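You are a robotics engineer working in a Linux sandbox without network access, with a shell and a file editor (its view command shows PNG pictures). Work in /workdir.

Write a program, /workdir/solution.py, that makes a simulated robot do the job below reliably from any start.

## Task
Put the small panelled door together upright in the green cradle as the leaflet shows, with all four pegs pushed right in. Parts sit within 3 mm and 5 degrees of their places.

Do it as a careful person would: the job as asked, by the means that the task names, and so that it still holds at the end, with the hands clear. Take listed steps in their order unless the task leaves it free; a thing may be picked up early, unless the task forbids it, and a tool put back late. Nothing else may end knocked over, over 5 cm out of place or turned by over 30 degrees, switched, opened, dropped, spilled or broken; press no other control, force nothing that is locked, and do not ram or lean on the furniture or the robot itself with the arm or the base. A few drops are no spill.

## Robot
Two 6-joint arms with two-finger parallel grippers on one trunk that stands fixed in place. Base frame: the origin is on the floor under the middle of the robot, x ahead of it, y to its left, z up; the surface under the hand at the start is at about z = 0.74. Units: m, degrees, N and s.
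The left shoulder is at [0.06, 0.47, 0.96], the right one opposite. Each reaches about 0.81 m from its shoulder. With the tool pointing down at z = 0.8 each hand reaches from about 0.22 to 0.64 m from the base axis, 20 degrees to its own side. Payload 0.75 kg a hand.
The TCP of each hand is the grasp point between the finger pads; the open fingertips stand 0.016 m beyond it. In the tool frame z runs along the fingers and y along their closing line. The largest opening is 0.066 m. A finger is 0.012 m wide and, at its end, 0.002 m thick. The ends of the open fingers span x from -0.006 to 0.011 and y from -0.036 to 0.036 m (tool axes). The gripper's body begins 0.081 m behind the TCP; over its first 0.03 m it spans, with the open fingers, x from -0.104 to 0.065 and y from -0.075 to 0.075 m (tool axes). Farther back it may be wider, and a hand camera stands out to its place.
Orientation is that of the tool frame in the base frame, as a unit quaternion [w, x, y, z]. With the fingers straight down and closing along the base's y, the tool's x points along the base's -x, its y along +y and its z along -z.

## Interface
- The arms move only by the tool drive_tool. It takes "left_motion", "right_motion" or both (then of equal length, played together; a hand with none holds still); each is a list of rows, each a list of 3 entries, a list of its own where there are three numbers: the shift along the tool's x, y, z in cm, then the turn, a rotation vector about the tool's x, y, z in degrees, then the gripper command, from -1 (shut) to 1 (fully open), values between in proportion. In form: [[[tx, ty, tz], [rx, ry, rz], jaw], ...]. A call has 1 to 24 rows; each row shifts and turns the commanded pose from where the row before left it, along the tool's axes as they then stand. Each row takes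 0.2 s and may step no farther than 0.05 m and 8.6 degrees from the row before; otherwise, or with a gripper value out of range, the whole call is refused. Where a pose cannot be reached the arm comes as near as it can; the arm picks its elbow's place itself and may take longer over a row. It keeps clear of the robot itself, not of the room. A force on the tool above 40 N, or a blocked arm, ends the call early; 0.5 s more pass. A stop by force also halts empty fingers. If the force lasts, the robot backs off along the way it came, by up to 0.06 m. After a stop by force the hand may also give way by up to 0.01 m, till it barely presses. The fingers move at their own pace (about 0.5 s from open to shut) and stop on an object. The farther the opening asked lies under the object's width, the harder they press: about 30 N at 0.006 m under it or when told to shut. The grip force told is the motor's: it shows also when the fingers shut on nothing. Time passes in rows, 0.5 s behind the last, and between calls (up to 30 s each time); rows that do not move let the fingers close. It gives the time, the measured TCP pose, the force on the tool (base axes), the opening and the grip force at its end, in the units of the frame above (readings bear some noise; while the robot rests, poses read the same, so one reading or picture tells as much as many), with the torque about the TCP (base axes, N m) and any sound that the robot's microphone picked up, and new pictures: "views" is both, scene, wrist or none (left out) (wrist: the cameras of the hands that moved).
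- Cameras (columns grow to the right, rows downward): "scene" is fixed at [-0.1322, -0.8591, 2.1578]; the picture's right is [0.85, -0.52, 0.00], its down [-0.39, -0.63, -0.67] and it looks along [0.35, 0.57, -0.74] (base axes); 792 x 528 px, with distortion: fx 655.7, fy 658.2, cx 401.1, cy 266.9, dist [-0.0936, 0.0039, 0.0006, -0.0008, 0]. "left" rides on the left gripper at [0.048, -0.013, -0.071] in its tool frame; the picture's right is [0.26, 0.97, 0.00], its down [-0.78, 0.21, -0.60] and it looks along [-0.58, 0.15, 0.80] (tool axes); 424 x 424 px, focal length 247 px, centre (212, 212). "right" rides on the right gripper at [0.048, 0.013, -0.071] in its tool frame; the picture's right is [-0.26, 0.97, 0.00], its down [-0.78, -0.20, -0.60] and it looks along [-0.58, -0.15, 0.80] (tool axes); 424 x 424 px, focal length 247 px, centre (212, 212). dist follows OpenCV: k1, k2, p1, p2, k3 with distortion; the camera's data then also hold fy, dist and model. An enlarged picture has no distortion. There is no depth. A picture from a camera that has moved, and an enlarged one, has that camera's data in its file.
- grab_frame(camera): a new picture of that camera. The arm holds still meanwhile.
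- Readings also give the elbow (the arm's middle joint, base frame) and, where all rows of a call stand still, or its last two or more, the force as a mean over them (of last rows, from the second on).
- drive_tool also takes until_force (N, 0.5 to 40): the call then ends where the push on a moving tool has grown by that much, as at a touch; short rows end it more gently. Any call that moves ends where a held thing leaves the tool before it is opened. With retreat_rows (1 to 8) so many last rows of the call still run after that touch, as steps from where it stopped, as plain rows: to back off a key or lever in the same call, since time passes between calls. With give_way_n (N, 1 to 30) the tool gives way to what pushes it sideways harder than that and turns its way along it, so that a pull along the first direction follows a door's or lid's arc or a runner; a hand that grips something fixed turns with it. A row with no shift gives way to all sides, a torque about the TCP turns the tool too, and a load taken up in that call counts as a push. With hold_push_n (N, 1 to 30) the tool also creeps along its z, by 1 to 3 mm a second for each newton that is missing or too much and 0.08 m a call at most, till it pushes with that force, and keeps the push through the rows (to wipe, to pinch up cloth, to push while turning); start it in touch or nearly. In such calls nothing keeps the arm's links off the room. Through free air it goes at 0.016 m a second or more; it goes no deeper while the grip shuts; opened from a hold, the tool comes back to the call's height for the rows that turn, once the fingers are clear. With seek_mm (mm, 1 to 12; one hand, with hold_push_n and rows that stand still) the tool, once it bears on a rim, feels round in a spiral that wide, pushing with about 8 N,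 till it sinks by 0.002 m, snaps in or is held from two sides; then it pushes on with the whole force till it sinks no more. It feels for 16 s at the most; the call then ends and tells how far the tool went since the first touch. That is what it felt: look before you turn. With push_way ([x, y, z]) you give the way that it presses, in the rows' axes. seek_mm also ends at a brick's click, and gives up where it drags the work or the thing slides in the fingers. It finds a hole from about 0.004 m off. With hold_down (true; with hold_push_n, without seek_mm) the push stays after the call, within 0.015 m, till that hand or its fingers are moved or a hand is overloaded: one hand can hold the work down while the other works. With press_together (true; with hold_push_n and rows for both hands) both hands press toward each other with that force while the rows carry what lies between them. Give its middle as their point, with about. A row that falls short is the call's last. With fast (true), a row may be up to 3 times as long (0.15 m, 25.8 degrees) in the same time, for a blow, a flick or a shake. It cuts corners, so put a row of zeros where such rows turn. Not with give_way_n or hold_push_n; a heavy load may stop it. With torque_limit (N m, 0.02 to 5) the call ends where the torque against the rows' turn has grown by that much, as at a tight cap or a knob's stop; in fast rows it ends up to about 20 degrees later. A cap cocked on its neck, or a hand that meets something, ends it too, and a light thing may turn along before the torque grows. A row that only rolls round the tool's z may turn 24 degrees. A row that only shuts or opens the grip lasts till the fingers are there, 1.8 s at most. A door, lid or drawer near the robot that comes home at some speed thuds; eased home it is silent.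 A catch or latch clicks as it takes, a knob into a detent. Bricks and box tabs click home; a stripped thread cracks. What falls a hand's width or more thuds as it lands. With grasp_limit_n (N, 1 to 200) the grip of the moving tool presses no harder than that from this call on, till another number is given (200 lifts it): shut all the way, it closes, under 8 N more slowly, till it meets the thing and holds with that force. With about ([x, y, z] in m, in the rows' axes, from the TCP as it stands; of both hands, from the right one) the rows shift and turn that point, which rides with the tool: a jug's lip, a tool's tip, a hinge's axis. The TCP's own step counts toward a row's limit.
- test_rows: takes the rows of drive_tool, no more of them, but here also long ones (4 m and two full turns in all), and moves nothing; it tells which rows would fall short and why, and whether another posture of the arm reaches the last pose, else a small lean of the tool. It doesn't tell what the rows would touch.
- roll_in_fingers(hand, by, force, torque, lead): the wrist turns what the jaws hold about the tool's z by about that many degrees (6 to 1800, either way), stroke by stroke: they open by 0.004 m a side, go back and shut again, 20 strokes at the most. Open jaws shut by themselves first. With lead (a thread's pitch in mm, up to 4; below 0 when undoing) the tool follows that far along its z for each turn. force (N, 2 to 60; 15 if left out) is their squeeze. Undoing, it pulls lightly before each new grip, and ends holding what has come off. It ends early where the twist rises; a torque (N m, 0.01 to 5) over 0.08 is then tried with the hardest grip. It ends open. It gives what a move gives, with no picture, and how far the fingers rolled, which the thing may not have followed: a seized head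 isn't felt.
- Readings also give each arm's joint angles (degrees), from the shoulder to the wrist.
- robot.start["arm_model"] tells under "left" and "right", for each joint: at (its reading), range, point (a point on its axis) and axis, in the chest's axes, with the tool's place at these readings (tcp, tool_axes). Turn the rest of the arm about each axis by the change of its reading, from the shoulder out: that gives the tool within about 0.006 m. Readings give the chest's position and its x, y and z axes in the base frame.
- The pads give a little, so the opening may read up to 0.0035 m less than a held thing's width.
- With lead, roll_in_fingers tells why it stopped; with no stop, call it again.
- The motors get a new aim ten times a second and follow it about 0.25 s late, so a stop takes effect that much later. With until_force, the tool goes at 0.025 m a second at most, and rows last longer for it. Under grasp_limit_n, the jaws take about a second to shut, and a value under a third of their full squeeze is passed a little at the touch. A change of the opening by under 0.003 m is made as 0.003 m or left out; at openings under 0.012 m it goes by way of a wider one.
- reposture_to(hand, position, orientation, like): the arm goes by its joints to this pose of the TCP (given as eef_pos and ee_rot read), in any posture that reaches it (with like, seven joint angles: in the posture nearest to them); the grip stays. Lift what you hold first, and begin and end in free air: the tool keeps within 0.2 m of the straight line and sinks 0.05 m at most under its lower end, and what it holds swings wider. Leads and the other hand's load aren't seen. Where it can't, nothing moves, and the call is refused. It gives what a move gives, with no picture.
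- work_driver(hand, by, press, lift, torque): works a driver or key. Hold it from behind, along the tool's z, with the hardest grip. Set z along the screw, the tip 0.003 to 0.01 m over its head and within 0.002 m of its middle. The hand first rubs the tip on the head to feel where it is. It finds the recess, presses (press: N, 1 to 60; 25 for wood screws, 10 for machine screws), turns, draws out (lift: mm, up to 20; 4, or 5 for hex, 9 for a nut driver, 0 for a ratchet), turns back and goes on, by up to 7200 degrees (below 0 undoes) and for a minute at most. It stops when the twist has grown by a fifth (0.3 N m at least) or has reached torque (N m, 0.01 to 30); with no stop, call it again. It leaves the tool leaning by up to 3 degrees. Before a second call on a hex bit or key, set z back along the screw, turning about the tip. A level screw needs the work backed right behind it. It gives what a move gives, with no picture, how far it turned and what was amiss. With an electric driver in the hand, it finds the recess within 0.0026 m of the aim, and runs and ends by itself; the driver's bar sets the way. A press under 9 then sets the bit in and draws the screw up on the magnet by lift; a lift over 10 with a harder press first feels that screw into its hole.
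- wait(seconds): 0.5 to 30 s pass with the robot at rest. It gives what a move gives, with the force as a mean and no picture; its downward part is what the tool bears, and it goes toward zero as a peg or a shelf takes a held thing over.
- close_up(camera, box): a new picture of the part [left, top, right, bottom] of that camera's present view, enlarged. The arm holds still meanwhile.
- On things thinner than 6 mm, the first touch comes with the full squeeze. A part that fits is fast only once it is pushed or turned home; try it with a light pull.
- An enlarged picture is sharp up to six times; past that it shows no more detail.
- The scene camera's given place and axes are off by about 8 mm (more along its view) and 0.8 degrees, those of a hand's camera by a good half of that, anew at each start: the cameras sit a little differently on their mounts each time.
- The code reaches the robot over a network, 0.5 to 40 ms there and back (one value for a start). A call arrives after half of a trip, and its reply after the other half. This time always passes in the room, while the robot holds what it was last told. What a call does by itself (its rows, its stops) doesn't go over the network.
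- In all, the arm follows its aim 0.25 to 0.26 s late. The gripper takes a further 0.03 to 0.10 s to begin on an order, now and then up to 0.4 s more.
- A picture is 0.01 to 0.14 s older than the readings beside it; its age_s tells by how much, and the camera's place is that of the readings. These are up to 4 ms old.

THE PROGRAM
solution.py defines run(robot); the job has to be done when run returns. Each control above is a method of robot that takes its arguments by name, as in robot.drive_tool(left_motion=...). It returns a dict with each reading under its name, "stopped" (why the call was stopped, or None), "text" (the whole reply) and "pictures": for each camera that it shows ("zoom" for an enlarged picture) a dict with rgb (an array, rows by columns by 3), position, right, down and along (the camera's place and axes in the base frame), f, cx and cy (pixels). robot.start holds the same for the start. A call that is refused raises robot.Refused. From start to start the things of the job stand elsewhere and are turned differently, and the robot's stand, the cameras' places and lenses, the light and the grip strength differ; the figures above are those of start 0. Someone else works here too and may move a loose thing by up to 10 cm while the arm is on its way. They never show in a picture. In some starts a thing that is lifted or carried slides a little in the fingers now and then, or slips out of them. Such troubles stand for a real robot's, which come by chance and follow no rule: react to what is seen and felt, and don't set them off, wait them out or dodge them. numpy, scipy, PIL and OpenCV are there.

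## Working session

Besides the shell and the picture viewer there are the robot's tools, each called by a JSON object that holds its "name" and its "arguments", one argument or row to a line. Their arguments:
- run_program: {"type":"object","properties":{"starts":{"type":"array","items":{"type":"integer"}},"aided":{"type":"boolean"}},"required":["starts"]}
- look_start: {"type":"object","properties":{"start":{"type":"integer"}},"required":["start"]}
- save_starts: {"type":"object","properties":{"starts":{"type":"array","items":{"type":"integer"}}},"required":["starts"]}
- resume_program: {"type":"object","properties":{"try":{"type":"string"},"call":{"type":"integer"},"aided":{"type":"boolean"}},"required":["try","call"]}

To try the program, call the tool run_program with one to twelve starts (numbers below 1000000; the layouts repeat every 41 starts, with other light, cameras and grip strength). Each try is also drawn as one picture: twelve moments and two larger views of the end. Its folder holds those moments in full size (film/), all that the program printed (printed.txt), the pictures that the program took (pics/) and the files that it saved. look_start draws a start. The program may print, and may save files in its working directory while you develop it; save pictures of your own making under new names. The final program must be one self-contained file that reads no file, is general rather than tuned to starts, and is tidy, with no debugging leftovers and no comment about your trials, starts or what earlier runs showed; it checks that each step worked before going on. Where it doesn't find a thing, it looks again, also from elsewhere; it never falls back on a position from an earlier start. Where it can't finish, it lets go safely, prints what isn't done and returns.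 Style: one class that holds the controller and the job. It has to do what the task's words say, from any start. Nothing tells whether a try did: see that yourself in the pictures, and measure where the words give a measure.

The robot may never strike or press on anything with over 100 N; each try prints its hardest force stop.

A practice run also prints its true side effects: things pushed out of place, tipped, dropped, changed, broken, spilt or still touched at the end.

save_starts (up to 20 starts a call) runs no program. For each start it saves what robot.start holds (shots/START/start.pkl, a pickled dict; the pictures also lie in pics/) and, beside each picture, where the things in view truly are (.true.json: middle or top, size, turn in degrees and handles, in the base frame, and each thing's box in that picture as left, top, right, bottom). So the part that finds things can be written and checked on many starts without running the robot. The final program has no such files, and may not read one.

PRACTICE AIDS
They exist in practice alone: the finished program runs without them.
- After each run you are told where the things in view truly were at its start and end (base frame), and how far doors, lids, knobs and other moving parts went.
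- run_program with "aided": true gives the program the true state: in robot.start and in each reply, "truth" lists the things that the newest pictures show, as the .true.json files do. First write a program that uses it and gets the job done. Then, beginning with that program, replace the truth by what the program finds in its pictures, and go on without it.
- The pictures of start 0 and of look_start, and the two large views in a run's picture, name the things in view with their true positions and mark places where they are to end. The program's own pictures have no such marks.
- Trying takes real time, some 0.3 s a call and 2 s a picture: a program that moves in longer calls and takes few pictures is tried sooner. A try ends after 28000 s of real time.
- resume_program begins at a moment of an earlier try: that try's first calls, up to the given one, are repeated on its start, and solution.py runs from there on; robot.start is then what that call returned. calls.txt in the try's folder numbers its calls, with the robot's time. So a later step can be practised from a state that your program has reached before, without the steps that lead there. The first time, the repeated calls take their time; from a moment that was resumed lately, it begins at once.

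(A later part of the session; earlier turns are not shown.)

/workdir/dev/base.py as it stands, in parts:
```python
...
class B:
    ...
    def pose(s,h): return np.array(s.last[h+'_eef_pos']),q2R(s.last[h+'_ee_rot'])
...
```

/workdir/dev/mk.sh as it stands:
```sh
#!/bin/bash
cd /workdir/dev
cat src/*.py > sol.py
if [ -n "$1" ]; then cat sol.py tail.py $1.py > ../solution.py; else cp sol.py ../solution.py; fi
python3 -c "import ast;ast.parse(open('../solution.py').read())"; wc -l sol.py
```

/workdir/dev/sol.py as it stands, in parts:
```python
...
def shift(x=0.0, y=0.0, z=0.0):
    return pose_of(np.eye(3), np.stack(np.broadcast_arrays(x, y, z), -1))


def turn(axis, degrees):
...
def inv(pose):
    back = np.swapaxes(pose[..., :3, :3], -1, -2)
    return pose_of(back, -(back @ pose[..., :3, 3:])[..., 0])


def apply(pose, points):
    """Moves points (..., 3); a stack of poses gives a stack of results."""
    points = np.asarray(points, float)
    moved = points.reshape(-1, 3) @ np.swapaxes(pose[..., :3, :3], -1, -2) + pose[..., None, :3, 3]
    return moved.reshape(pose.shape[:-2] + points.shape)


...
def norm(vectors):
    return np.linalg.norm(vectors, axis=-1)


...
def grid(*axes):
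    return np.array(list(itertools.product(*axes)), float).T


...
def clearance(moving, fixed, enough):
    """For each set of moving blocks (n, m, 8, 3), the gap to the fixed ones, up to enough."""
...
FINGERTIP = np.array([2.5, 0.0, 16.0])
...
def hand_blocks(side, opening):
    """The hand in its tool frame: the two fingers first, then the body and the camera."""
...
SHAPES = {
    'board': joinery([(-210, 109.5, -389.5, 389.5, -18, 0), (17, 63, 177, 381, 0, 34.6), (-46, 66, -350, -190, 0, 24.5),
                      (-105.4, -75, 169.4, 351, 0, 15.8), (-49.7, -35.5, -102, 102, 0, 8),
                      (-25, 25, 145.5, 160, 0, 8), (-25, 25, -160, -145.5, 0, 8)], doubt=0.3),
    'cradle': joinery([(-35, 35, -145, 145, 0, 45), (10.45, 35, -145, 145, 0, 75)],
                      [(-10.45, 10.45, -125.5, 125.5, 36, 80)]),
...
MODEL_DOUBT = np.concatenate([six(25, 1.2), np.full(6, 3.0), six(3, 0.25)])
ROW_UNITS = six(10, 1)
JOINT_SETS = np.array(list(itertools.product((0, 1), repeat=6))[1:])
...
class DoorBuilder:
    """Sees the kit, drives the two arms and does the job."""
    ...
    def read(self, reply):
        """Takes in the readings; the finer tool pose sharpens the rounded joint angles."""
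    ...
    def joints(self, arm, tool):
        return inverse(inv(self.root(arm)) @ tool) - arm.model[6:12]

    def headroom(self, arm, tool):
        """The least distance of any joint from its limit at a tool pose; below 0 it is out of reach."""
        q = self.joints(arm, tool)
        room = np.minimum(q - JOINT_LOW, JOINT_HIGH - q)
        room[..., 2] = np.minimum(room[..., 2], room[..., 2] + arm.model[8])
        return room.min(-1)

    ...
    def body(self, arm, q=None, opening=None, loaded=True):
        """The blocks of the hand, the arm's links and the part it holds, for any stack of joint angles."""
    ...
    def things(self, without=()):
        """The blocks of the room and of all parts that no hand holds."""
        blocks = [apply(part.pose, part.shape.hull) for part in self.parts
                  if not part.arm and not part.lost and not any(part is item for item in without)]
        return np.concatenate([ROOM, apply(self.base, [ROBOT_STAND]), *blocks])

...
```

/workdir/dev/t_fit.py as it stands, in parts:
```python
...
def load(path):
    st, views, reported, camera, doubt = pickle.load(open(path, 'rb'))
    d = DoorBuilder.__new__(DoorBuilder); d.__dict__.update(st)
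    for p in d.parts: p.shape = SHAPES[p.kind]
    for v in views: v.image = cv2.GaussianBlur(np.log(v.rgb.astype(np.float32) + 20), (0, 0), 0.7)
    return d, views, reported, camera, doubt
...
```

View /workdir/m.png

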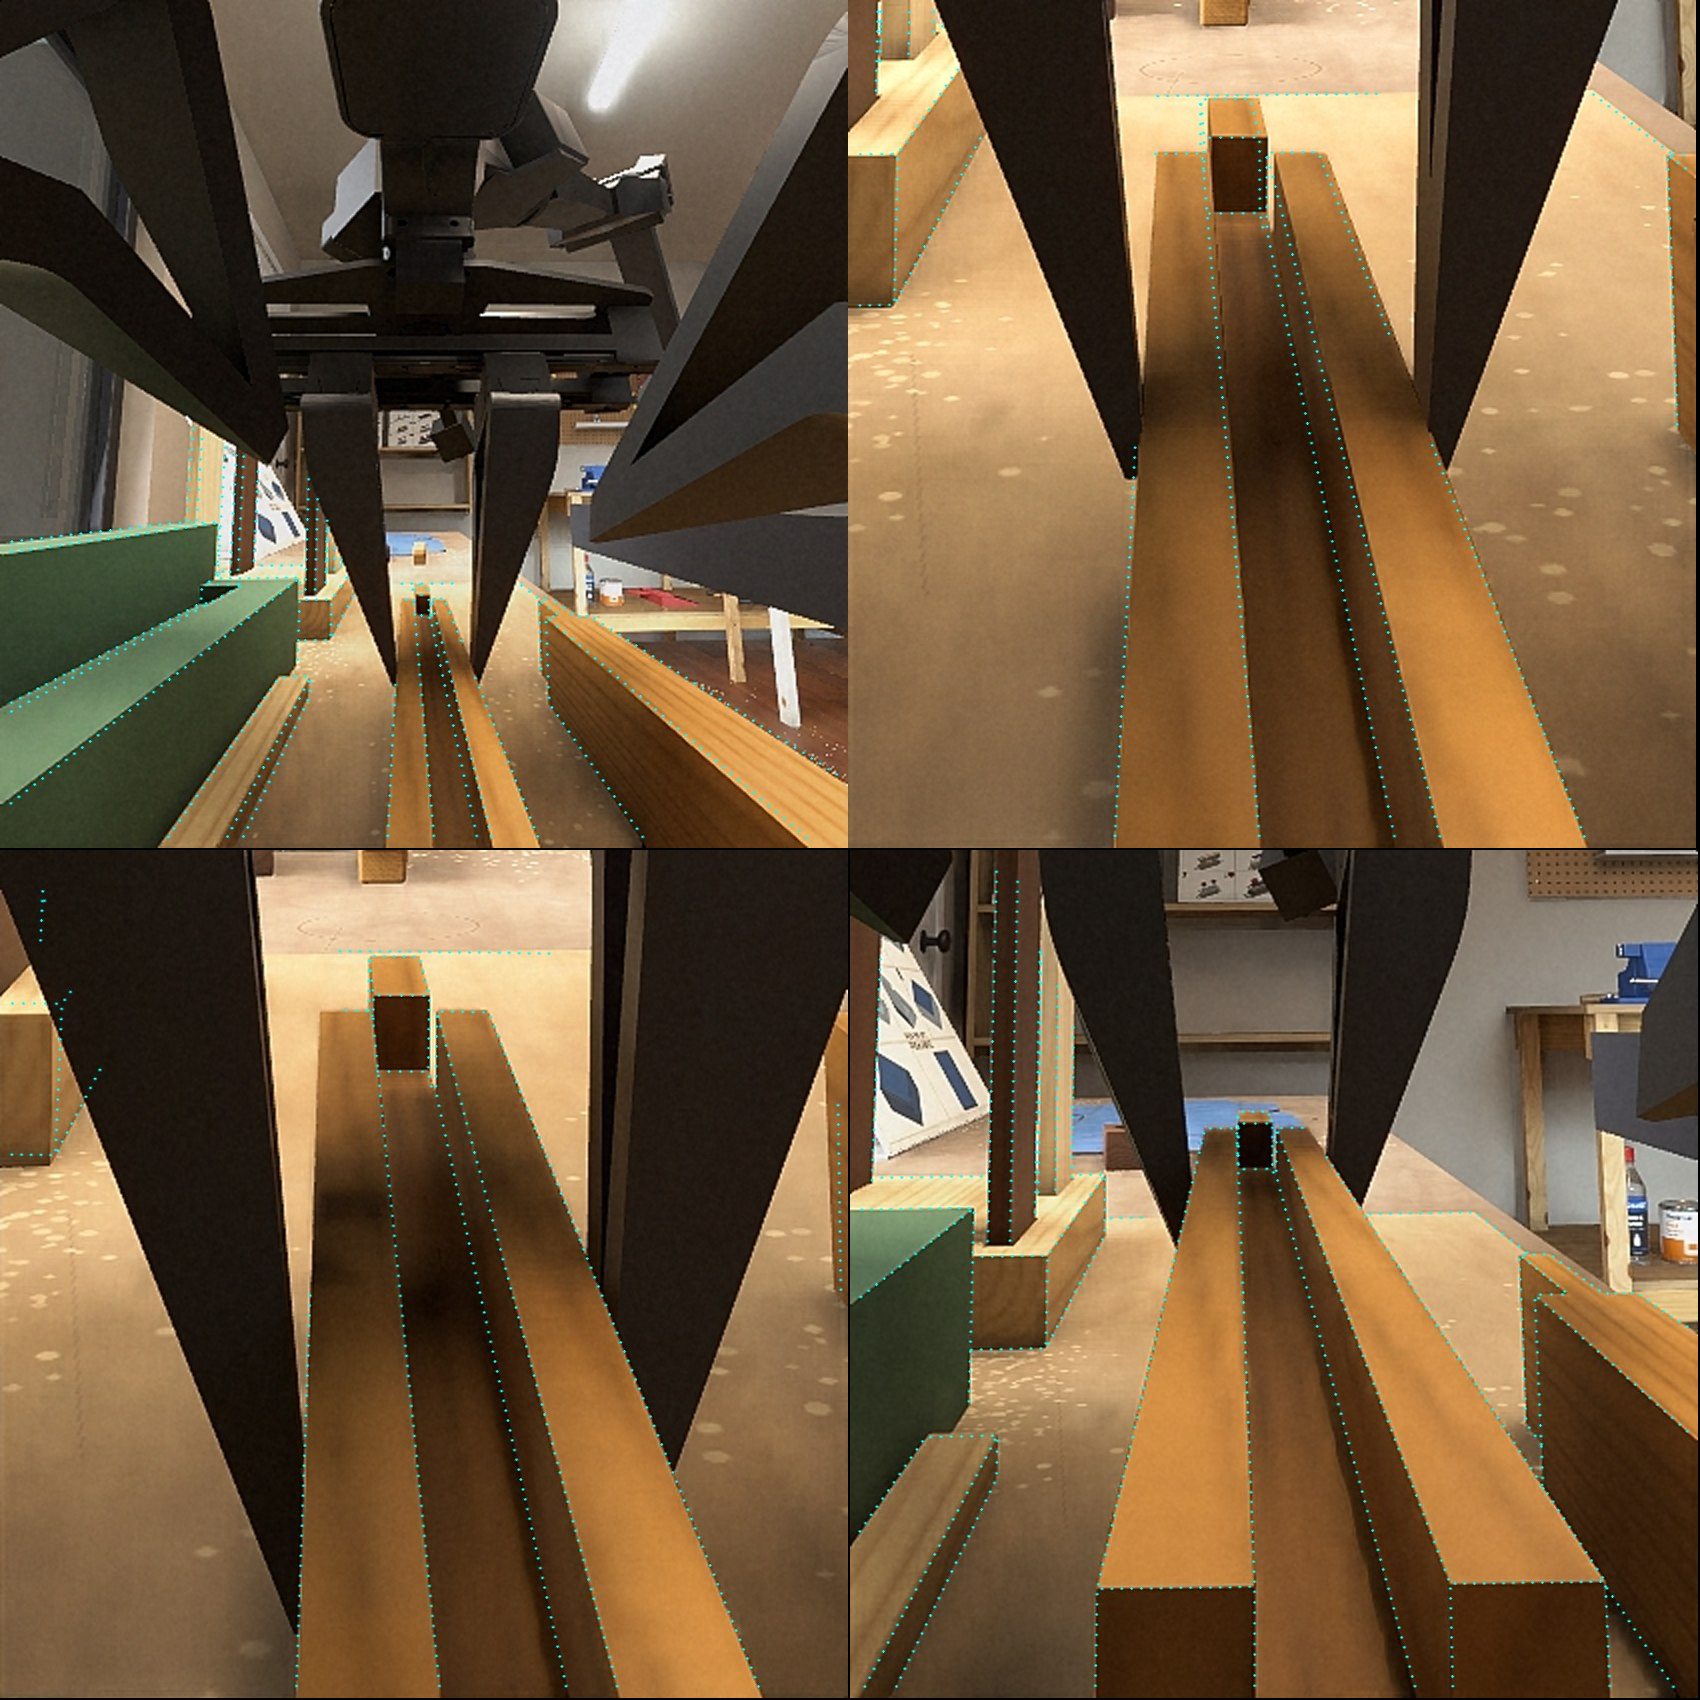

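```bash
cd /workdir/dev; cat >> src/b_kit.py <<'EOF'

def grips(kind, axis, width, xs, ys, zs):
    """Tool poses in a part's frame with the fingertips at given spots, closing along an axis, and their costs."""
    x, y, z, angle, flip = grid(xs, ys, zs, np.arange(0, 360, 7.5), (0, 180))
    across = (turn(Z, 90), np.eye(4), turn(X, 90))[axis]
    tools = shift(x, y, z) @ turn(axis, angle) @ across @ turn(Z, flip) @ shift(*-FINGERTIP)
    hull = SHAPES[kind].hull
    finger = apply(tools, FINGERTIP + np.outer(np.arange(1, 16), [0, 0, -1]) + [0, width / 2 - 0.3, 0])[:, :, None]
    bite = ((finger > hull.min(1)) & (finger < hull.max(1))).all(-1).any(-1).sum(-1)
    usable = (bite >= 3) & (clearance(apply(tools, hand_blocks(0, width)[2:]), hull, 8) >= 8)
    return Bag(tools=tools[usable], width=width, costs=3 / bite[usable])


ALONG_RAIL = (-45, -30, -15, 0, 15, 30, 45)
GRIPS = {
    'bottom rail': [grips('bottom rail', X, 20, [0], ALONG_RAIL, (12, 24, 35, 38)),
                    grips('bottom rail', Z, 44, (-7, 7), (-30, 0, 30), [22])],
    'top rail': [grips('top rail', X, 20, [0], ALONG_RAIL, (9, 18, 27)),
                 grips('top rail', Z, 36, (-7, 7), (-30, 0, 30), [18])],
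    'stile': [grips('stile', X, 20, [0], (-8, 0, 8), range(55, 175, 15)),
              grips('stile', Y, 35.8, (-7, 7), [0], range(55, 175, 15))],
    'muntin': [grips('muntin', X, 20, [0], (-7, 0, 7), range(40, 135, 15)),
               grips('muntin', Y, 30, (-7, 7), [0], range(40, 135, 15))],
    'panel': [grips('panel', X, 6.5, [0], (-14, -7, 0, 7, 14), (45, 60, 75, 90, 105, 120, 130, 138)),
              grips('panel', Y, 44.7, (-1, 1), [0], (45, 73, 100, 132, 137, 141))],
    'peg': [grips('peg', Y, 14, (-2, 0, 2), [0], (20, 22, 24))],
}
EOF
cat > src/g_plan.py <<'EOF'

    # ------------------------------------------------------------ choosing a grip

    @staticmethod
    def twins(part):
        """The turns after which a part looks the same."""
        return turn(Z, np.arange(0, 360, 15 if part.kind == 'peg' else 180))

    def rate(self, arm, part, tools, width, strokes, spare):
        """The costs of taking or leaving a part with given tool poses; infinite where that can't be done.

        The part must be able to make the strokes from there, and the fingers to open by spare on each side.
        """
        stations = np.stack([tools, tools @ shift(z=-BACK_OFF / 2), tools @ shift(z=-BACK_OFF)]
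                            + [stroke @ tools for stroke in strokes], 1)
        costs, room = np.full(len(tools), np.inf), self.headroom(arm, stations).min(1)
        some, fixed = np.flatnonzero(room > 1), self.things([part])
        q, gaps = self.joints(arm, stations[some]), np.full(len(some), 8.0)
        for station in range(stations.shape[1]):
            opening = width + 2 * spare if station < 3 else width
            gaps = np.minimum(gaps, clearance(self.body(arm, q[:, station], opening, False), fixed, 8))
            some, q, gaps = some[gaps > 1], q[gaps > 1], gaps[gaps > 1]
        costs[some] = 4 / (room[some] + 1) + 3 / gaps + abs(q[:, 0, 3]) / 200 + (q[:, 0, 5] / 200) ** 2
        return costs

    def rate_grips(self, arm, part, poses, strokes, spare, extra=0.0):
        """For every grip of a part: its cost at the best of some poses of the part, and that pose's number."""
        costs = np.concatenate([
            [self.rate(arm, part, pose @ family.tools, family.width, strokes, spare) for pose in poses]
            for family in GRIPS[part.kind]], 1) + np.reshape(extra, (-1, 1))
        return costs.min(0), costs.argmin(0)

    def rate_taking(self, arm, part):
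        poses = part.pose @ self.twins(part) if part.kind == 'peg' else part.pose[None]
        costs, best = self.rate_grips(arm, part, poses, [shift(z=self.lift_height(part))], TAKING_SPARE)
        return costs, poses[best]

    def rate_leaving(self, arm, part, step):
        seat = step.seat()
        lifts, twins = grid(step.releases, range(len(self.twins(part))))
        poses = seat @ shift(z=lifts) @ self.twins(part)[twins.astype(int)]
        strokes = [seat @ shift(z=share * step.hover) @ inv(seat) for share in (0.5, 1)]
        costs, best = self.rate_grips(arm, part, poses, strokes, LEAVING_SPARE, step.haste * lifts)
        tools = np.concatenate([family.tools for family in GRIPS[part.kind]])
        tips = apply(self.twins(part)[twins[best].astype(int)] @ tools, FINGERTIP)
        costs += np.concatenate([family.costs for family in GRIPS[part.kind]])
        costs += (norm(tips[:, :2]) / 35) ** 2 + abs(tips[:, Z]) / 60
        return costs, self.twins(part)[twins[best].astype(int)], lifts[best]

    def lift_height(self, part):
        """How far a part must rise to be free of its rack or its joints."""
        corners = apply(part.pose, part.shape.hull)
        heights = np.arange(0, 200, 4.0)
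        gaps = clearance(apply(shift(z=heights), corners), self.things([part]), 6)
        return heights[np.argmax(gaps >= 6)] + 4
EOF
python3 - <<'EOF'
p='/workdir/dev/src/d_ctl.py'; s=open(p).read()
s=s.replace("ROW_UNITS = ","BACK_OFF, TAKING_SPARE, LEAVING_SPARE = 36.0, 5.0, 3.0\nROW_UNITS = ")
open(p,'w').write(s)
EOF
cat > t_plan.py <<'EOF'
import sys
exec(open('/workdir/dev/sol.py').read()); exec(open('/workdir/dev/tail.py').read())
st = pickle.load(open('/workdir/shots/0/start.pkl', 'rb'))
print({k: [len(f.tools) for f in v] for k, v in GRIPS.items()})
for cx, cy in ((520, 20), (520, 120), (470, 20), (570, 70)):
    d = DoorBuilder(Bag(start=st)); d.base = inv(shift(cx, cy, 759)); P = d.parts
    print('LAYOUT', cx, cy)
    def S(k, seat, hover, releases, haste=0.25): return Bag(part=P[k], seat=lambda: seat, hover=hover, releases=releases, haste=haste)
    peg = lambda y, z: shift(6, y, z) @ turn(Y, -90)
    steps = [S(2, shift(z=36), 14, (0, 2, 4, 6)), S(4, shift(0, -107, 36), 50, (0, 3)), S(5, shift(0, 107, 36), 50, (0, 3)),
             S(14, peg(-107, 58), 22, (4, 7)), S(13, peg(107, 58), 22, (4, 7)), S(6, shift(z=71.6), 14, (0, 2)),
             S(7, shift(0, -75, 71), 15, (0, 3, 6)), S(10, shift(0, 75, 71), 15, (0, 3, 6)), S(8, shift(0, -29, 71), 145, (0, 3, 6)), S(9, shift(0, 29, 71), 145, (0, 3, 6)),
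             S(3, shift(z=210), 42, (0, 3)), S(12, peg(-107, 228), 22, (4, 7)), S(11, peg(107, 228), 22, (4, 7))]
    for step in steps:
        part = step.part; tools = np.concatenate([f.tools for f in GRIPS[part.kind]]); widths = np.concatenate([[f.width] * len(f.tools) for f in GRIPS[part.kind]])
        print(part.kind, step.seat()[:3, 3], 'lift', d.lift_height(part))
        for arm in d.arms:
            t = time.time(); a, poses = d.rate_taking(arm, part); b, twins, lifts = d.rate_leaving(arm, part, step)
            out = f'   {arm.name:5s} take {np.isfinite(a).sum()} leave {np.isfinite(b).sum()} both {np.isfinite(a + b).sum()} {time.time() - t:.1f}s'
            c = a + b if np.isfinite(a + b).any() else b
            if np.isfinite(c).any():
                k = c.argmin(); T = step.seat() @ shift(z=lifts[k]) @ twins[k] @ tools[k]
                out += f' cost {a[k]:.1f}+{b[k]:.1f} w={widths[k]} tip {apply(T, FINGERTIP)} dir {T[:3, 2]} rel {lifts[k]} q {d.joints(arm, T).round()}'
            print(out)
        part.pose = step.seat()
EOF
./mk.sh; time python3 t_plan.py
```

```text
999 sol.py
{'bottom rail': [1110, 291], 'top rail': [936, 291], 'stile': [1216, 854], 'muntin': [1420, 954], 'panel': [2416, 602], 'peg': [864]}
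LAYOUT 520 20
bottom rail [ 0.  0. 36.] lift 12.0
   left  take 345 leave 90 both 45 1.0s cost 0.7+4.4 w=20 tip [ 0. 15. 80.] dir [ 0.   -0.38 -0.92] rel 6.0 q [-38.  56.  41. -19.  70.  57.]
   right take 273 leave 50 both 25 0.8s cost 0.8+4.9 w=20 tip [  0. -15.  80.] dir [ 0.    0.5  -0.87] rel 6.0 q [ 39.  61.  35.  25.  67. -58.]
stile [   0. -107.   36.] lift 48.0
   left  take 303 leave 240 both 12 0.8s cost 0.9+3.6 w=20.0 tip [  0. -99. 106.] dir [ 0.   -0.79 -0.61] rel 0.0 q [ -39.   65.   33.  -49.   55. -110.]
   right take 0 leave 746 both 0 1.7s cost inf+2.3 w=35.8 tip [   7. -107.   91.] dir [ 0.87 -0.   -0.5 ] rel 0.0 q [ 54.  41.  88. -85.  45. -63.]
stile [  0. 107.  36.] lift 48.0
   left  take 521 leave 894 both 383 2.4s cost 1.1+2.4 w=20.0 tip [  0. 107. 106.] dir [ 0.   -0.71 -0.71] rel 0.0 q [-23.  38.  79. -53.  55.  96.]
   right take 0 leave 0 both 0 0.2s
peg [   6. -107.   58.] lift 28.0
   left  take 258 leave 230 both 118 6.3s cost 1.3+3.1 w=14 tip [ -22.   -106.     59.73] dir [ 0.61 -0.4  -0.69] rel 4.0 q [-57.  56.  55.  36.  30. -93.]
   right take 0 leave 154 both 0 5.8s cost inf+2.7 w=14 tip [ -22. -107.   56.] dir [ 0.61  0.   -0.79] rel 4.0 q [ 52.  40.  83. -47.  41. -97.]
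peg [  6. 107.  58.] lift 28.0
   left  take 258 leave 242 both 124 10.2s cost 1.1+2.8 w=14 tip [-22.   106.48  59.93] dir [ 0.71  0.18 -0.68] rel 4.0 q [-53.  40.  87.  61.  51. -87.]
   right take 0 leave 130 both 0 1.3s cost inf+3.4 w=14 tip [-22.   105.59  59.41] dir [ 0.38  0.65 -0.65] rel 4.0 q [52. 61. 46. 15. 24. 50.]
muntin [ 0.   0.  71.6] lift 48.0
   left  take 544 leave 514 both 180 1.6s cost 1.2+2.2 w=30 tip [  7.    0.  126.6] dir [ 0.87  0.   -0.5 ] rel 0.0 q [-58.  47.  69.  71.  51.  80.]
   right take 0 leave 418 both 0 1.1s cost inf+2.0 w=30 tip [  7.   -0.  111.6] dir [ 0.71 -0.   -0.71] rel 0.0 q [ 57.  58.  40. -43.  61.  72.]
panel [  0. -75.  71.] lift 36.0
   left  take 0 leave 6 both 0 2.2s cost inf+5.3 w=6.5 tip [  0. -68. 212.] dir [-0.   -0.79 -0.61] rel 3.0 q [-37.  54.  33. -45.  63.  63.]
   right take 512 leave 0 both 0 2.8s
panel [ 0. 75. 71.] lift 36.0
   left  take 0 leave 0 both 0 2.4s
   right take 990 leave 0 both 0 2.2s
panel [  0. -29.  71.] lift 36.0
   left  take 0 leave 0 both 0 2.9s
   right take 1180 leave 0 both 0 3.0s
panel [ 0. 29. 71.] lift 36.0
   left  take 0 leave 0 both 0 2.6s
   right take 859 leave 0 both 0 2.7s
top rail [  0.   0. 210.] lift 12.0
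   left  take 327 leave 112 both 30 0.5s cost 1.1+1.7 w=20 tip [  0.   0. 228.] dir [ 0.   -0.71 -0.71] rel 0.0 q [ -33.   42.   48.  -40.   67. -114.]
   right take 270 leave 66 both 12 0.3s cost 1.1+2.0 w=20 tip [  0. -15. 237.] dir [ 0.    0.79 -0.61] rel 0.0 q [ 33.  44.  48.  48.  63. 110.]
peg [   6. -107.  228.] lift 28.0
   left  take 258 leave 368 both 244 7.4s cost 1.3+2.4 w=14 tip [ -22.   -108.41  226.59] dir [ 0.5  -0.61 -0.61] rel 4.0 q [-52.  41.  55.   2.  32. -66.]
   right take 0 leave 450 both 0 7.4s cost inf+2.3 w=14 tip [ -22.   -106.48  226.07] dir [ 0.38  0.24 -0.89] rel 4.0 q [43. 27. 68. -6. 59. 48.]
peg [  6. 107. 228.] lift 28.0
   left  take 270 leave 444 both 270 11.1s cost 0.6+2.8 w=14 tip [-20. 107. 228.] dir [ 1. -0. -0.] rel 4.0 q [-57.  29. 106. 114.  67.  -4.]
   right take 0 leave 296 both 0 2.6s cost inf+2.6 w=14 tip [-22.   108.41 226.59] dir [ 0.5   0.61 -0.61] rel 4.0 q [54. 52. 35. -4. 42. 69.]
LAYOUT 520 120
bottom rail [ 0.  0. 36.] lift 12.0
   left  take 518 leave 210 both 183 1.3s cost 0.6+3.7 w=20 tip [ 0.  0. 80.] dir [ 0.   -0.13 -0.99] rel 6.0 q [-35.  50.  51.  -6.  75.  56.]
   right take 76 leave 0 both 0 0.3s
stile [   0. -107.   36.] lift 48.0
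   left  take 164 leave 884 both 93 1.8s cost 0.9+2.5 w=20.0 tip [  0. -99. 106.] dir [ 0.   -0.79 -0.61] rel 0.0 q [-31.  48.  66. -60.  52. -87.]
   right take 0 leave 620 both 0 1.2s cost inf+2.4 w=35.8 tip [   7. -107.   91.] dir [ 0.79  0.   -0.61] rel 0.0 q [ 58.  56.  52. -57.  54.  86.]
stile [  0. 107.  36.] lift 48.0
   left  take 500 leave 904 both 396 1.9s cost 1.1+2.4 w=20.0 tip [  0. 107. 106.] dir [ 0.   -0.71 -0.71] rel 0.0 q [-11.  33.  89. -53.  61. 107.]
   right take 0 leave 0 both 0 0.2s
peg [   6. -107.   58.] lift 28.0
   left  take 258 leave 242 both 132 9.6s cost 1.1+2.9 w=14 tip [ -22. -107.   60.] dir [ 0.71  0.   -0.71] rel 4.0 q [-58.  51.  65.  52.  50. -88.]
   right take 0 leave 154 both 0 3.4s cost inf+2.8 w=14 tip [ -20. -107.   58.] dir [ 0.71  0.18 -0.68] rel 4.0 q [ 57.  49.  70. -56.  37. -77.]
peg [  6. 107.  58.] lift 28.0
   left  take 258 leave 242 both 124 11.8s cost 1.1+2.9 w=14 tip [-22.   106.48  59.93] dir [ 0.71  0.18 -0.68] rel 4.0 q [-45.  30. 108.  74.  41. -97.]
   right take 0 leave 0 both 0 0.9s
muntin [ 0.   0.  71.6] lift 48.0
   left  take 553 leave 680 both 265 2.2s cost 0.9+2.3 w=30 tip [ -7.    0.  156.6] dir [ 0.26  0.   -0.97] rel 0.0 q [-41.  38.  58.  10.  72. -43.]
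   right take 0 leave 0 both 0 0.2s
panel [  0. -75.  71.] lift 36.0
   left  take 0 leave 138 both 0 3.8s cost inf+3.0 w=6.5 tip [  0. -75. 191.] dir [ 0.   -0.61 -0.79] rel 0.0 q [-33.  43.  51. -34.  68.  65.]
   right take 457 leave 0 both 0 1.6s
panel [ 0. 75. 71.] lift 36.0
   left  take 0 leave 34 both 0 2.1s cost inf+3.3 w=6.5 tip [  0.  61. 161.] dir [ 0.    0.13 -0.99] rel 0.0 q [ -34.   46.   42.    6.   96. -124.]
   right take 811 leave 0 both 0 0.7s
panel [  0. -29.  71.] lift 36.0
   left  take 0 leave 0 both 0 4.1s
   right take 1119 leave 0 both 0 1.1s
panel [ 0. 29. 71.] lift 36.0
   left  take 0 leave 10 both 0 3.2s cost inf+4.8 w=6.5 tip [  0.  22. 209.] dir [ 0.   -0.61 -0.79] rel 0.0 q [ -23.   30.   69.  -37.   68. -103.]
   right take 674 leave 0 both 0 0.6s
top rail [  0.   0. 210.] lift 12.0
   left  take 434 leave 308 both 212 0.9s cost 0.7+1.5 w=20 tip [  0.   0. 219.] dir [-0.   -0.38 -0.92] rel 0.0 q [ -30.   38.   49.  -20.   82. -119.]
   right take 121 leave 20 both 0 0.3s cost inf+4.2 w=36 tip [ -7. -30. 228.] dir [0.99 0.13 0.  ] rel 0.0 q [ 66.  61.  41. -97.  59.  14.]
peg [   6. -107.  228.] lift 28.0
   left  take 258 leave 402 both 258 12.1s cost 0.6+2.9 w=14 tip [ -20. -107.  228.] dir [ 1. -0. -0.] rel 4.0 q [-64.  44.  76. 104.  68.  -3.]
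   right take 0 leave 450 both 0 6.6s cost inf+2.4 w=14 tip [ -22.   -106.    226.27] dir [ 0.38  0.46 -0.8 ] rel 4.0 q [47. 36. 56.  3. 52. 52.]
peg [  6. 107. 228.] lift 28.0
   left  take 270 leave 444 both 270 9.6s cost 1.2+2.3 w=14 tip [-22.   106.48 226.07] dir [ 0.5  -0.22 -0.84] rel 4.0 q [-30.   7.  99.   5.  41. -37.]
   right take 0 leave 0 both 0 0.8s
LAYOUT 470 20
bottom rail [ 0.  0. 36.] lift 12.0
   left  take 402 leave 166 both 103 1.0s cost 0.6+3.9 w=20 tip [ 0.  0. 80.] dir [ 0.   -0.26 -0.97] rel 6.0 q [-44.  52.  47. -11.  71.  49.]
   right take 342 leave 108 both 54 0.7s cost 0.7+4.2 w=20 tip [ 0.  0. 80.] dir [ 0.    0.38 -0.92] rel 6.0 q [ 45.  56.  42.  17.  67. -50.]
stile [   0. -107.   36.] lift 48.0
   left  take 309 leave 444 both 91 1.0s cost 1.2+2.3 w=20.0 tip [   0. -107.   91.] dir [ 0.   -0.79 -0.61] rel 0.0 q [-43.  55.  54. -55.  44.  79.]
   right take 0 leave 778 both 0 1.2s cost inf+2.3 w=35.8 tip [   7. -107.   91.] dir [ 0.87 -0.   -0.5 ] rel 0.0 q [ 59.  37.  97. -86.  48. -56.]
stile [  0. 107.  36.] lift 48.0
   left  take 546 leave 922 both 438 1.4s cost 1.1+2.4 w=20.0 tip [  0. 107. 106.] dir [ 0.   -0.71 -0.71] rel 0.0 q [-25.  31.  94. -57.  50. 101.]
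   right take 0 leave 12 both 0 0.3s cost inf+3.8 w=20.0 tip [  0.  99. 181.] dir [ 0.    0.87 -0.5 ] rel 0.0 q [ 45.  54.  44.  56.  48. -72.]
peg [   6. -107.   58.] lift 28.0
   left  take 248 leave 230 both 108 6.0s cost 1.1+3.1 w=14 tip [ -22.   -106.48   59.93] dir [ 0.71 -0.18 -0.68] rel 4.0 q [-65.  58.  52.  49.  48. -98.]
   right take 0 leave 172 both 0 7.0s cost inf+2.7 w=14 tip [ -22. -107.   56.] dir [ 0.61  0.   -0.79] rel 4.0 q [ 56.  36.  92. -50.  41. -88.]
peg [  6. 107.  58.] lift 28.0
   left  take 248 leave 242 both 114 11.5s cost 1.1+2.9 w=14 tip [-22.   106.48  59.93] dir [ 0.71  0.18 -0.68] rel 4.0 q [-58.  36.  95.  62.  52. -94.]
   right take 0 leave 208 both 0 2.5s cost inf+3.1 w=14 tip [-22.   106.    59.73] dir [ 0.38  0.46 -0.8 ] rel 4.0 q [58. 60. 42. -7. 41. 68.]
muntin [ 0.   0.  71.6] lift 48.0
   left  take 573 leave 594 both 219 2.7s cost 1.2+2.2 w=30 tip [  7.    0.  126.6] dir [ 0.87  0.   -0.5 ] rel 0.0 q [-63.  42.  78.  73.  54.  73.]
   right take 0 leave 508 both 0 2.1s cost inf+1.9 w=30 tip [  7.   -0.  111.6] dir [ 0.71 -0.   -0.71] rel 0.0 q [ 61.  50.  56. -47.  59.  81.]
panel [  0. -75.  71.] lift 36.0
   left  take 0 leave 56 both 0 3.7s cost inf+3.2 w=6.5 tip [  0. -75. 201.] dir [ 0.   -0.71 -0.71] rel 0.0 q [-42.  45.  47. -37.  59.  59.]
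   right take 522 leave 0 both 0 3.2s
panel [ 0. 75. 71.] lift 36.0
   left  take 0 leave 6 both 0 2.3s cost inf+5.1 w=6.5 tip [  0.  61. 209.] dir [ 0.   -0.13 -0.99] rel 0.0 q [ -41.   43.   39.   -6.   93. -132.]
   right take 1095 leave 18 both 9 3.5s cost 1.1+3.7 w=6.5 tip [  0.  75. 209.] dir [ 0.    0.79 -0.61] rel 0.0 q [ 44.  50.  40.  43.  56. -60.]
panel [  0. -29.  71.] lift 36.0
   left  take 0 leave 0 both 0 3.8s
   right take 1201 leave 0 both 0 4.1s
panel [ 0. 29. 71.] lift 36.0
   left  take 0 leave 8 both 0 4.1s cost inf+5.3 w=6.5 tip [  0.  22. 209.] dir [ 0.   -0.61 -0.79] rel 0.0 q [ -36.   32.   67.  -34.   62. -114.]
   right take 1001 leave 0 both 0 5.7s
top rail [  0.   0. 210.] lift 12.0
   left  take 359 leave 230 both 86 0.7s cost 1.1+1.2 w=20 tip [  0.   0. 219.] dir [ 0.   -0.5  -0.87] rel 0.0 q [-40.  39.  49. -24.  73.  53.]
   right take 309 leave 142 both 48 0.6s cost 1.2+1.6 w=20 tip [  0.   0. 228.] dir [ 0.    0.71 -0.71] rel 0.0 q [ 39.  38.  57.  39.  60. 117.]
peg [   6. -107.  228.] lift 28.0
   left  take 258 leave 386 both 258 10.2s cost 1.1+2.6 w=14 tip [ -22.   -108.    226.27] dir [ 0.61 -0.4  -0.69] rel 4.0 q [-61.  40.  53.  28.  47. -83.]
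   right take 0 leave 444 both 0 8.6s cost inf+2.4 w=14 tip [ -22.   -106.48  226.07] dir [ 0.38  0.24 -0.89] rel 4.0 q [47. 19. 79. -8. 56. 53.]
peg [  6. 107. 228.] lift 28.0
   left  take 270 leave 444 both 270 11.5s cost 0.6+2.8 w=14 tip [-20. 107. 228.] dir [ 1. -0. -0.] rel 4.0 q [-63.  25. 112. 110.  72.  -5.]
   right take 0 leave 352 both 0 4.3s cost inf+2.4 w=14 tip [-22.   108.41 226.59] dir [ 0.38  0.65 -0.65] rel 4.0 q [56. 44. 48.  4. 39. 63.]
LAYOUT 570 70
bottom rail [ 0.  0. 36.] lift 12.0
   left  take 358 leave 74 both 37 0.9s cost 0.8+4.7 w=20 tip [ 0.  0. 80.] dir [ 0.   -0.5  -0.87] rel 6.0 q [-30.  60.  35. -27.  70.  66.]
   right take 88 leave 0 both 0 0.4s
stile [   0. -107.   36.] lift 48.0
   left  take 198 leave 170 both 3 0.6s cost 2.4+4.8 w=35.8 tip [  -7. -107.  166.] dir [ 0.92  0.   -0.38] rel 0.0 q [-59.  62.  36.  68.  59.  94.]
   right take 0 leave 638 both 0 1.1s cost inf+2.3 w=35.8 tip [   7. -107.   91.] dir [ 0.79 -0.   -0.61] rel 0.0 q [ 51.  53.  58. -58.  47.  85.]
stile [  0. 107.  36.] lift 48.0
   left  take 445 leave 874 both 349 1.6s cost 1.1+2.4 w=20.0 tip [  0. 107. 106.] dir [ 0.   -0.71 -0.71] rel 0.0 q [-16.  44.  68. -50.  64.  96.]
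   right take 0 leave 0 both 0 0.2s
peg [   6. -107.   58.] lift 28.0
   left  take 258 leave 230 both 118 5.7s cost 1.2+3.1 w=14 tip [ -22.   -106.48   59.93] dir [ 0.71 -0.18 -0.68] rel 4.0 q [-54.  60.  48.  44.  42. -86.]
   right take 0 leave 144 both 0 4.0s cost inf+2.8 w=14 tip [ -20. -107.   56.] dir [ 0.71  0.   -0.71] rel 4.0 q [ 52.  53.  61. -50.  47.  81.]
peg [  6. 107.  58.] lift 28.0
   left  take 258 leave 242 both 124 9.9s cost 1.1+2.8 w=14 tip [-22.   106.48  59.93] dir [ 0.71  0.18 -0.68] rel 4.0 q [-45.  40.  88.  64.  44. -84.]
   right take 0 leave 0 both 0 0.8s
muntin [ 0.   0.  71.6] lift 48.0
   left  take 482 leave 518 both 176 1.3s cost 1.3+2.2 w=30 tip [  7.    0.  126.6] dir [ 0.87  0.   -0.5 ] rel 0.0 q [-51.  44.  74.  75.  44.  80.]
   right take 0 leave 0 both 0 0.2s
panel [  0. -75.  71.] lift 36.0
   left  take 0 leave 0 both 0 1.7s
   right take 435 leave 0 both 0 1.2s
panel [ 0. 75. 71.] lift 36.0
   left  take 0 leave 0 both 0 1.5s
   right take 614 leave 0 both 0 0.5s
panel [  0. -29.  71.] lift 36.0
   left  take 0 leave 0 both 0 1.9s
   right take 1071 leave 0 both 0 0.7s
panel [ 0. 29. 71.] lift 36.0
   left  take 0 leave 0 both 0 1.8s
   right take 509 leave 0 both 0 0.5s
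top rail [  0.   0. 210.] lift 12.0
   left  take 351 leave 82 both 12 0.5s cost 1.0+2.0 w=20 tip [  0.   0. 237.] dir [ 0.   -0.79 -0.61] rel 0.0 q [ -24.   46.   43.  -50.   71. -105.]
   right take 151 leave 27 both 0 0.3s cost inf+4.0 w=36 tip [ -7. -30. 228.] dir [0.99 0.13 0.  ] rel 0.0 q [  59.   55.   54. -104.   54.   23.]
peg [   6. -107.  228.] lift 28.0
   left  take 258 leave 378 both 258 7.2s cost 0.7+2.9 w=14 tip [ -20.   -105.27  229.  ] dir [ 0.99 -0.11 -0.07] rel 4.0 q [-60.  52.  57.  99.  55.   9.]
   right take 0 leave 446 both 0 6.1s cost inf+2.3 w=14 tip [ -22.   -106.    226.27] dir [ 0.5   0.43 -0.75] rel 4.0 q [42. 33. 63. -1. 43. 50.]
peg [  6. 107. 228.] lift 28.0
   left  take 270 leave 444 both 270 11.7s cost 0.6+2.9 w=14 tip [-20. 107. 228.] dir [1. 0. 0.] rel 4.0 q [-47.  27. 108. 124.  61.   6.]
   right take 0 leave 10 both 0 1.1s cost inf+5.1 w=14 tip [-25. 105. 228.] dir [0.71 0.71 0.  ] rel 7.0 q [  56.   65.   33. -126.   14.   37.]
real	5m36.200s
user	5m5.211s
sys	0m28.913s
```

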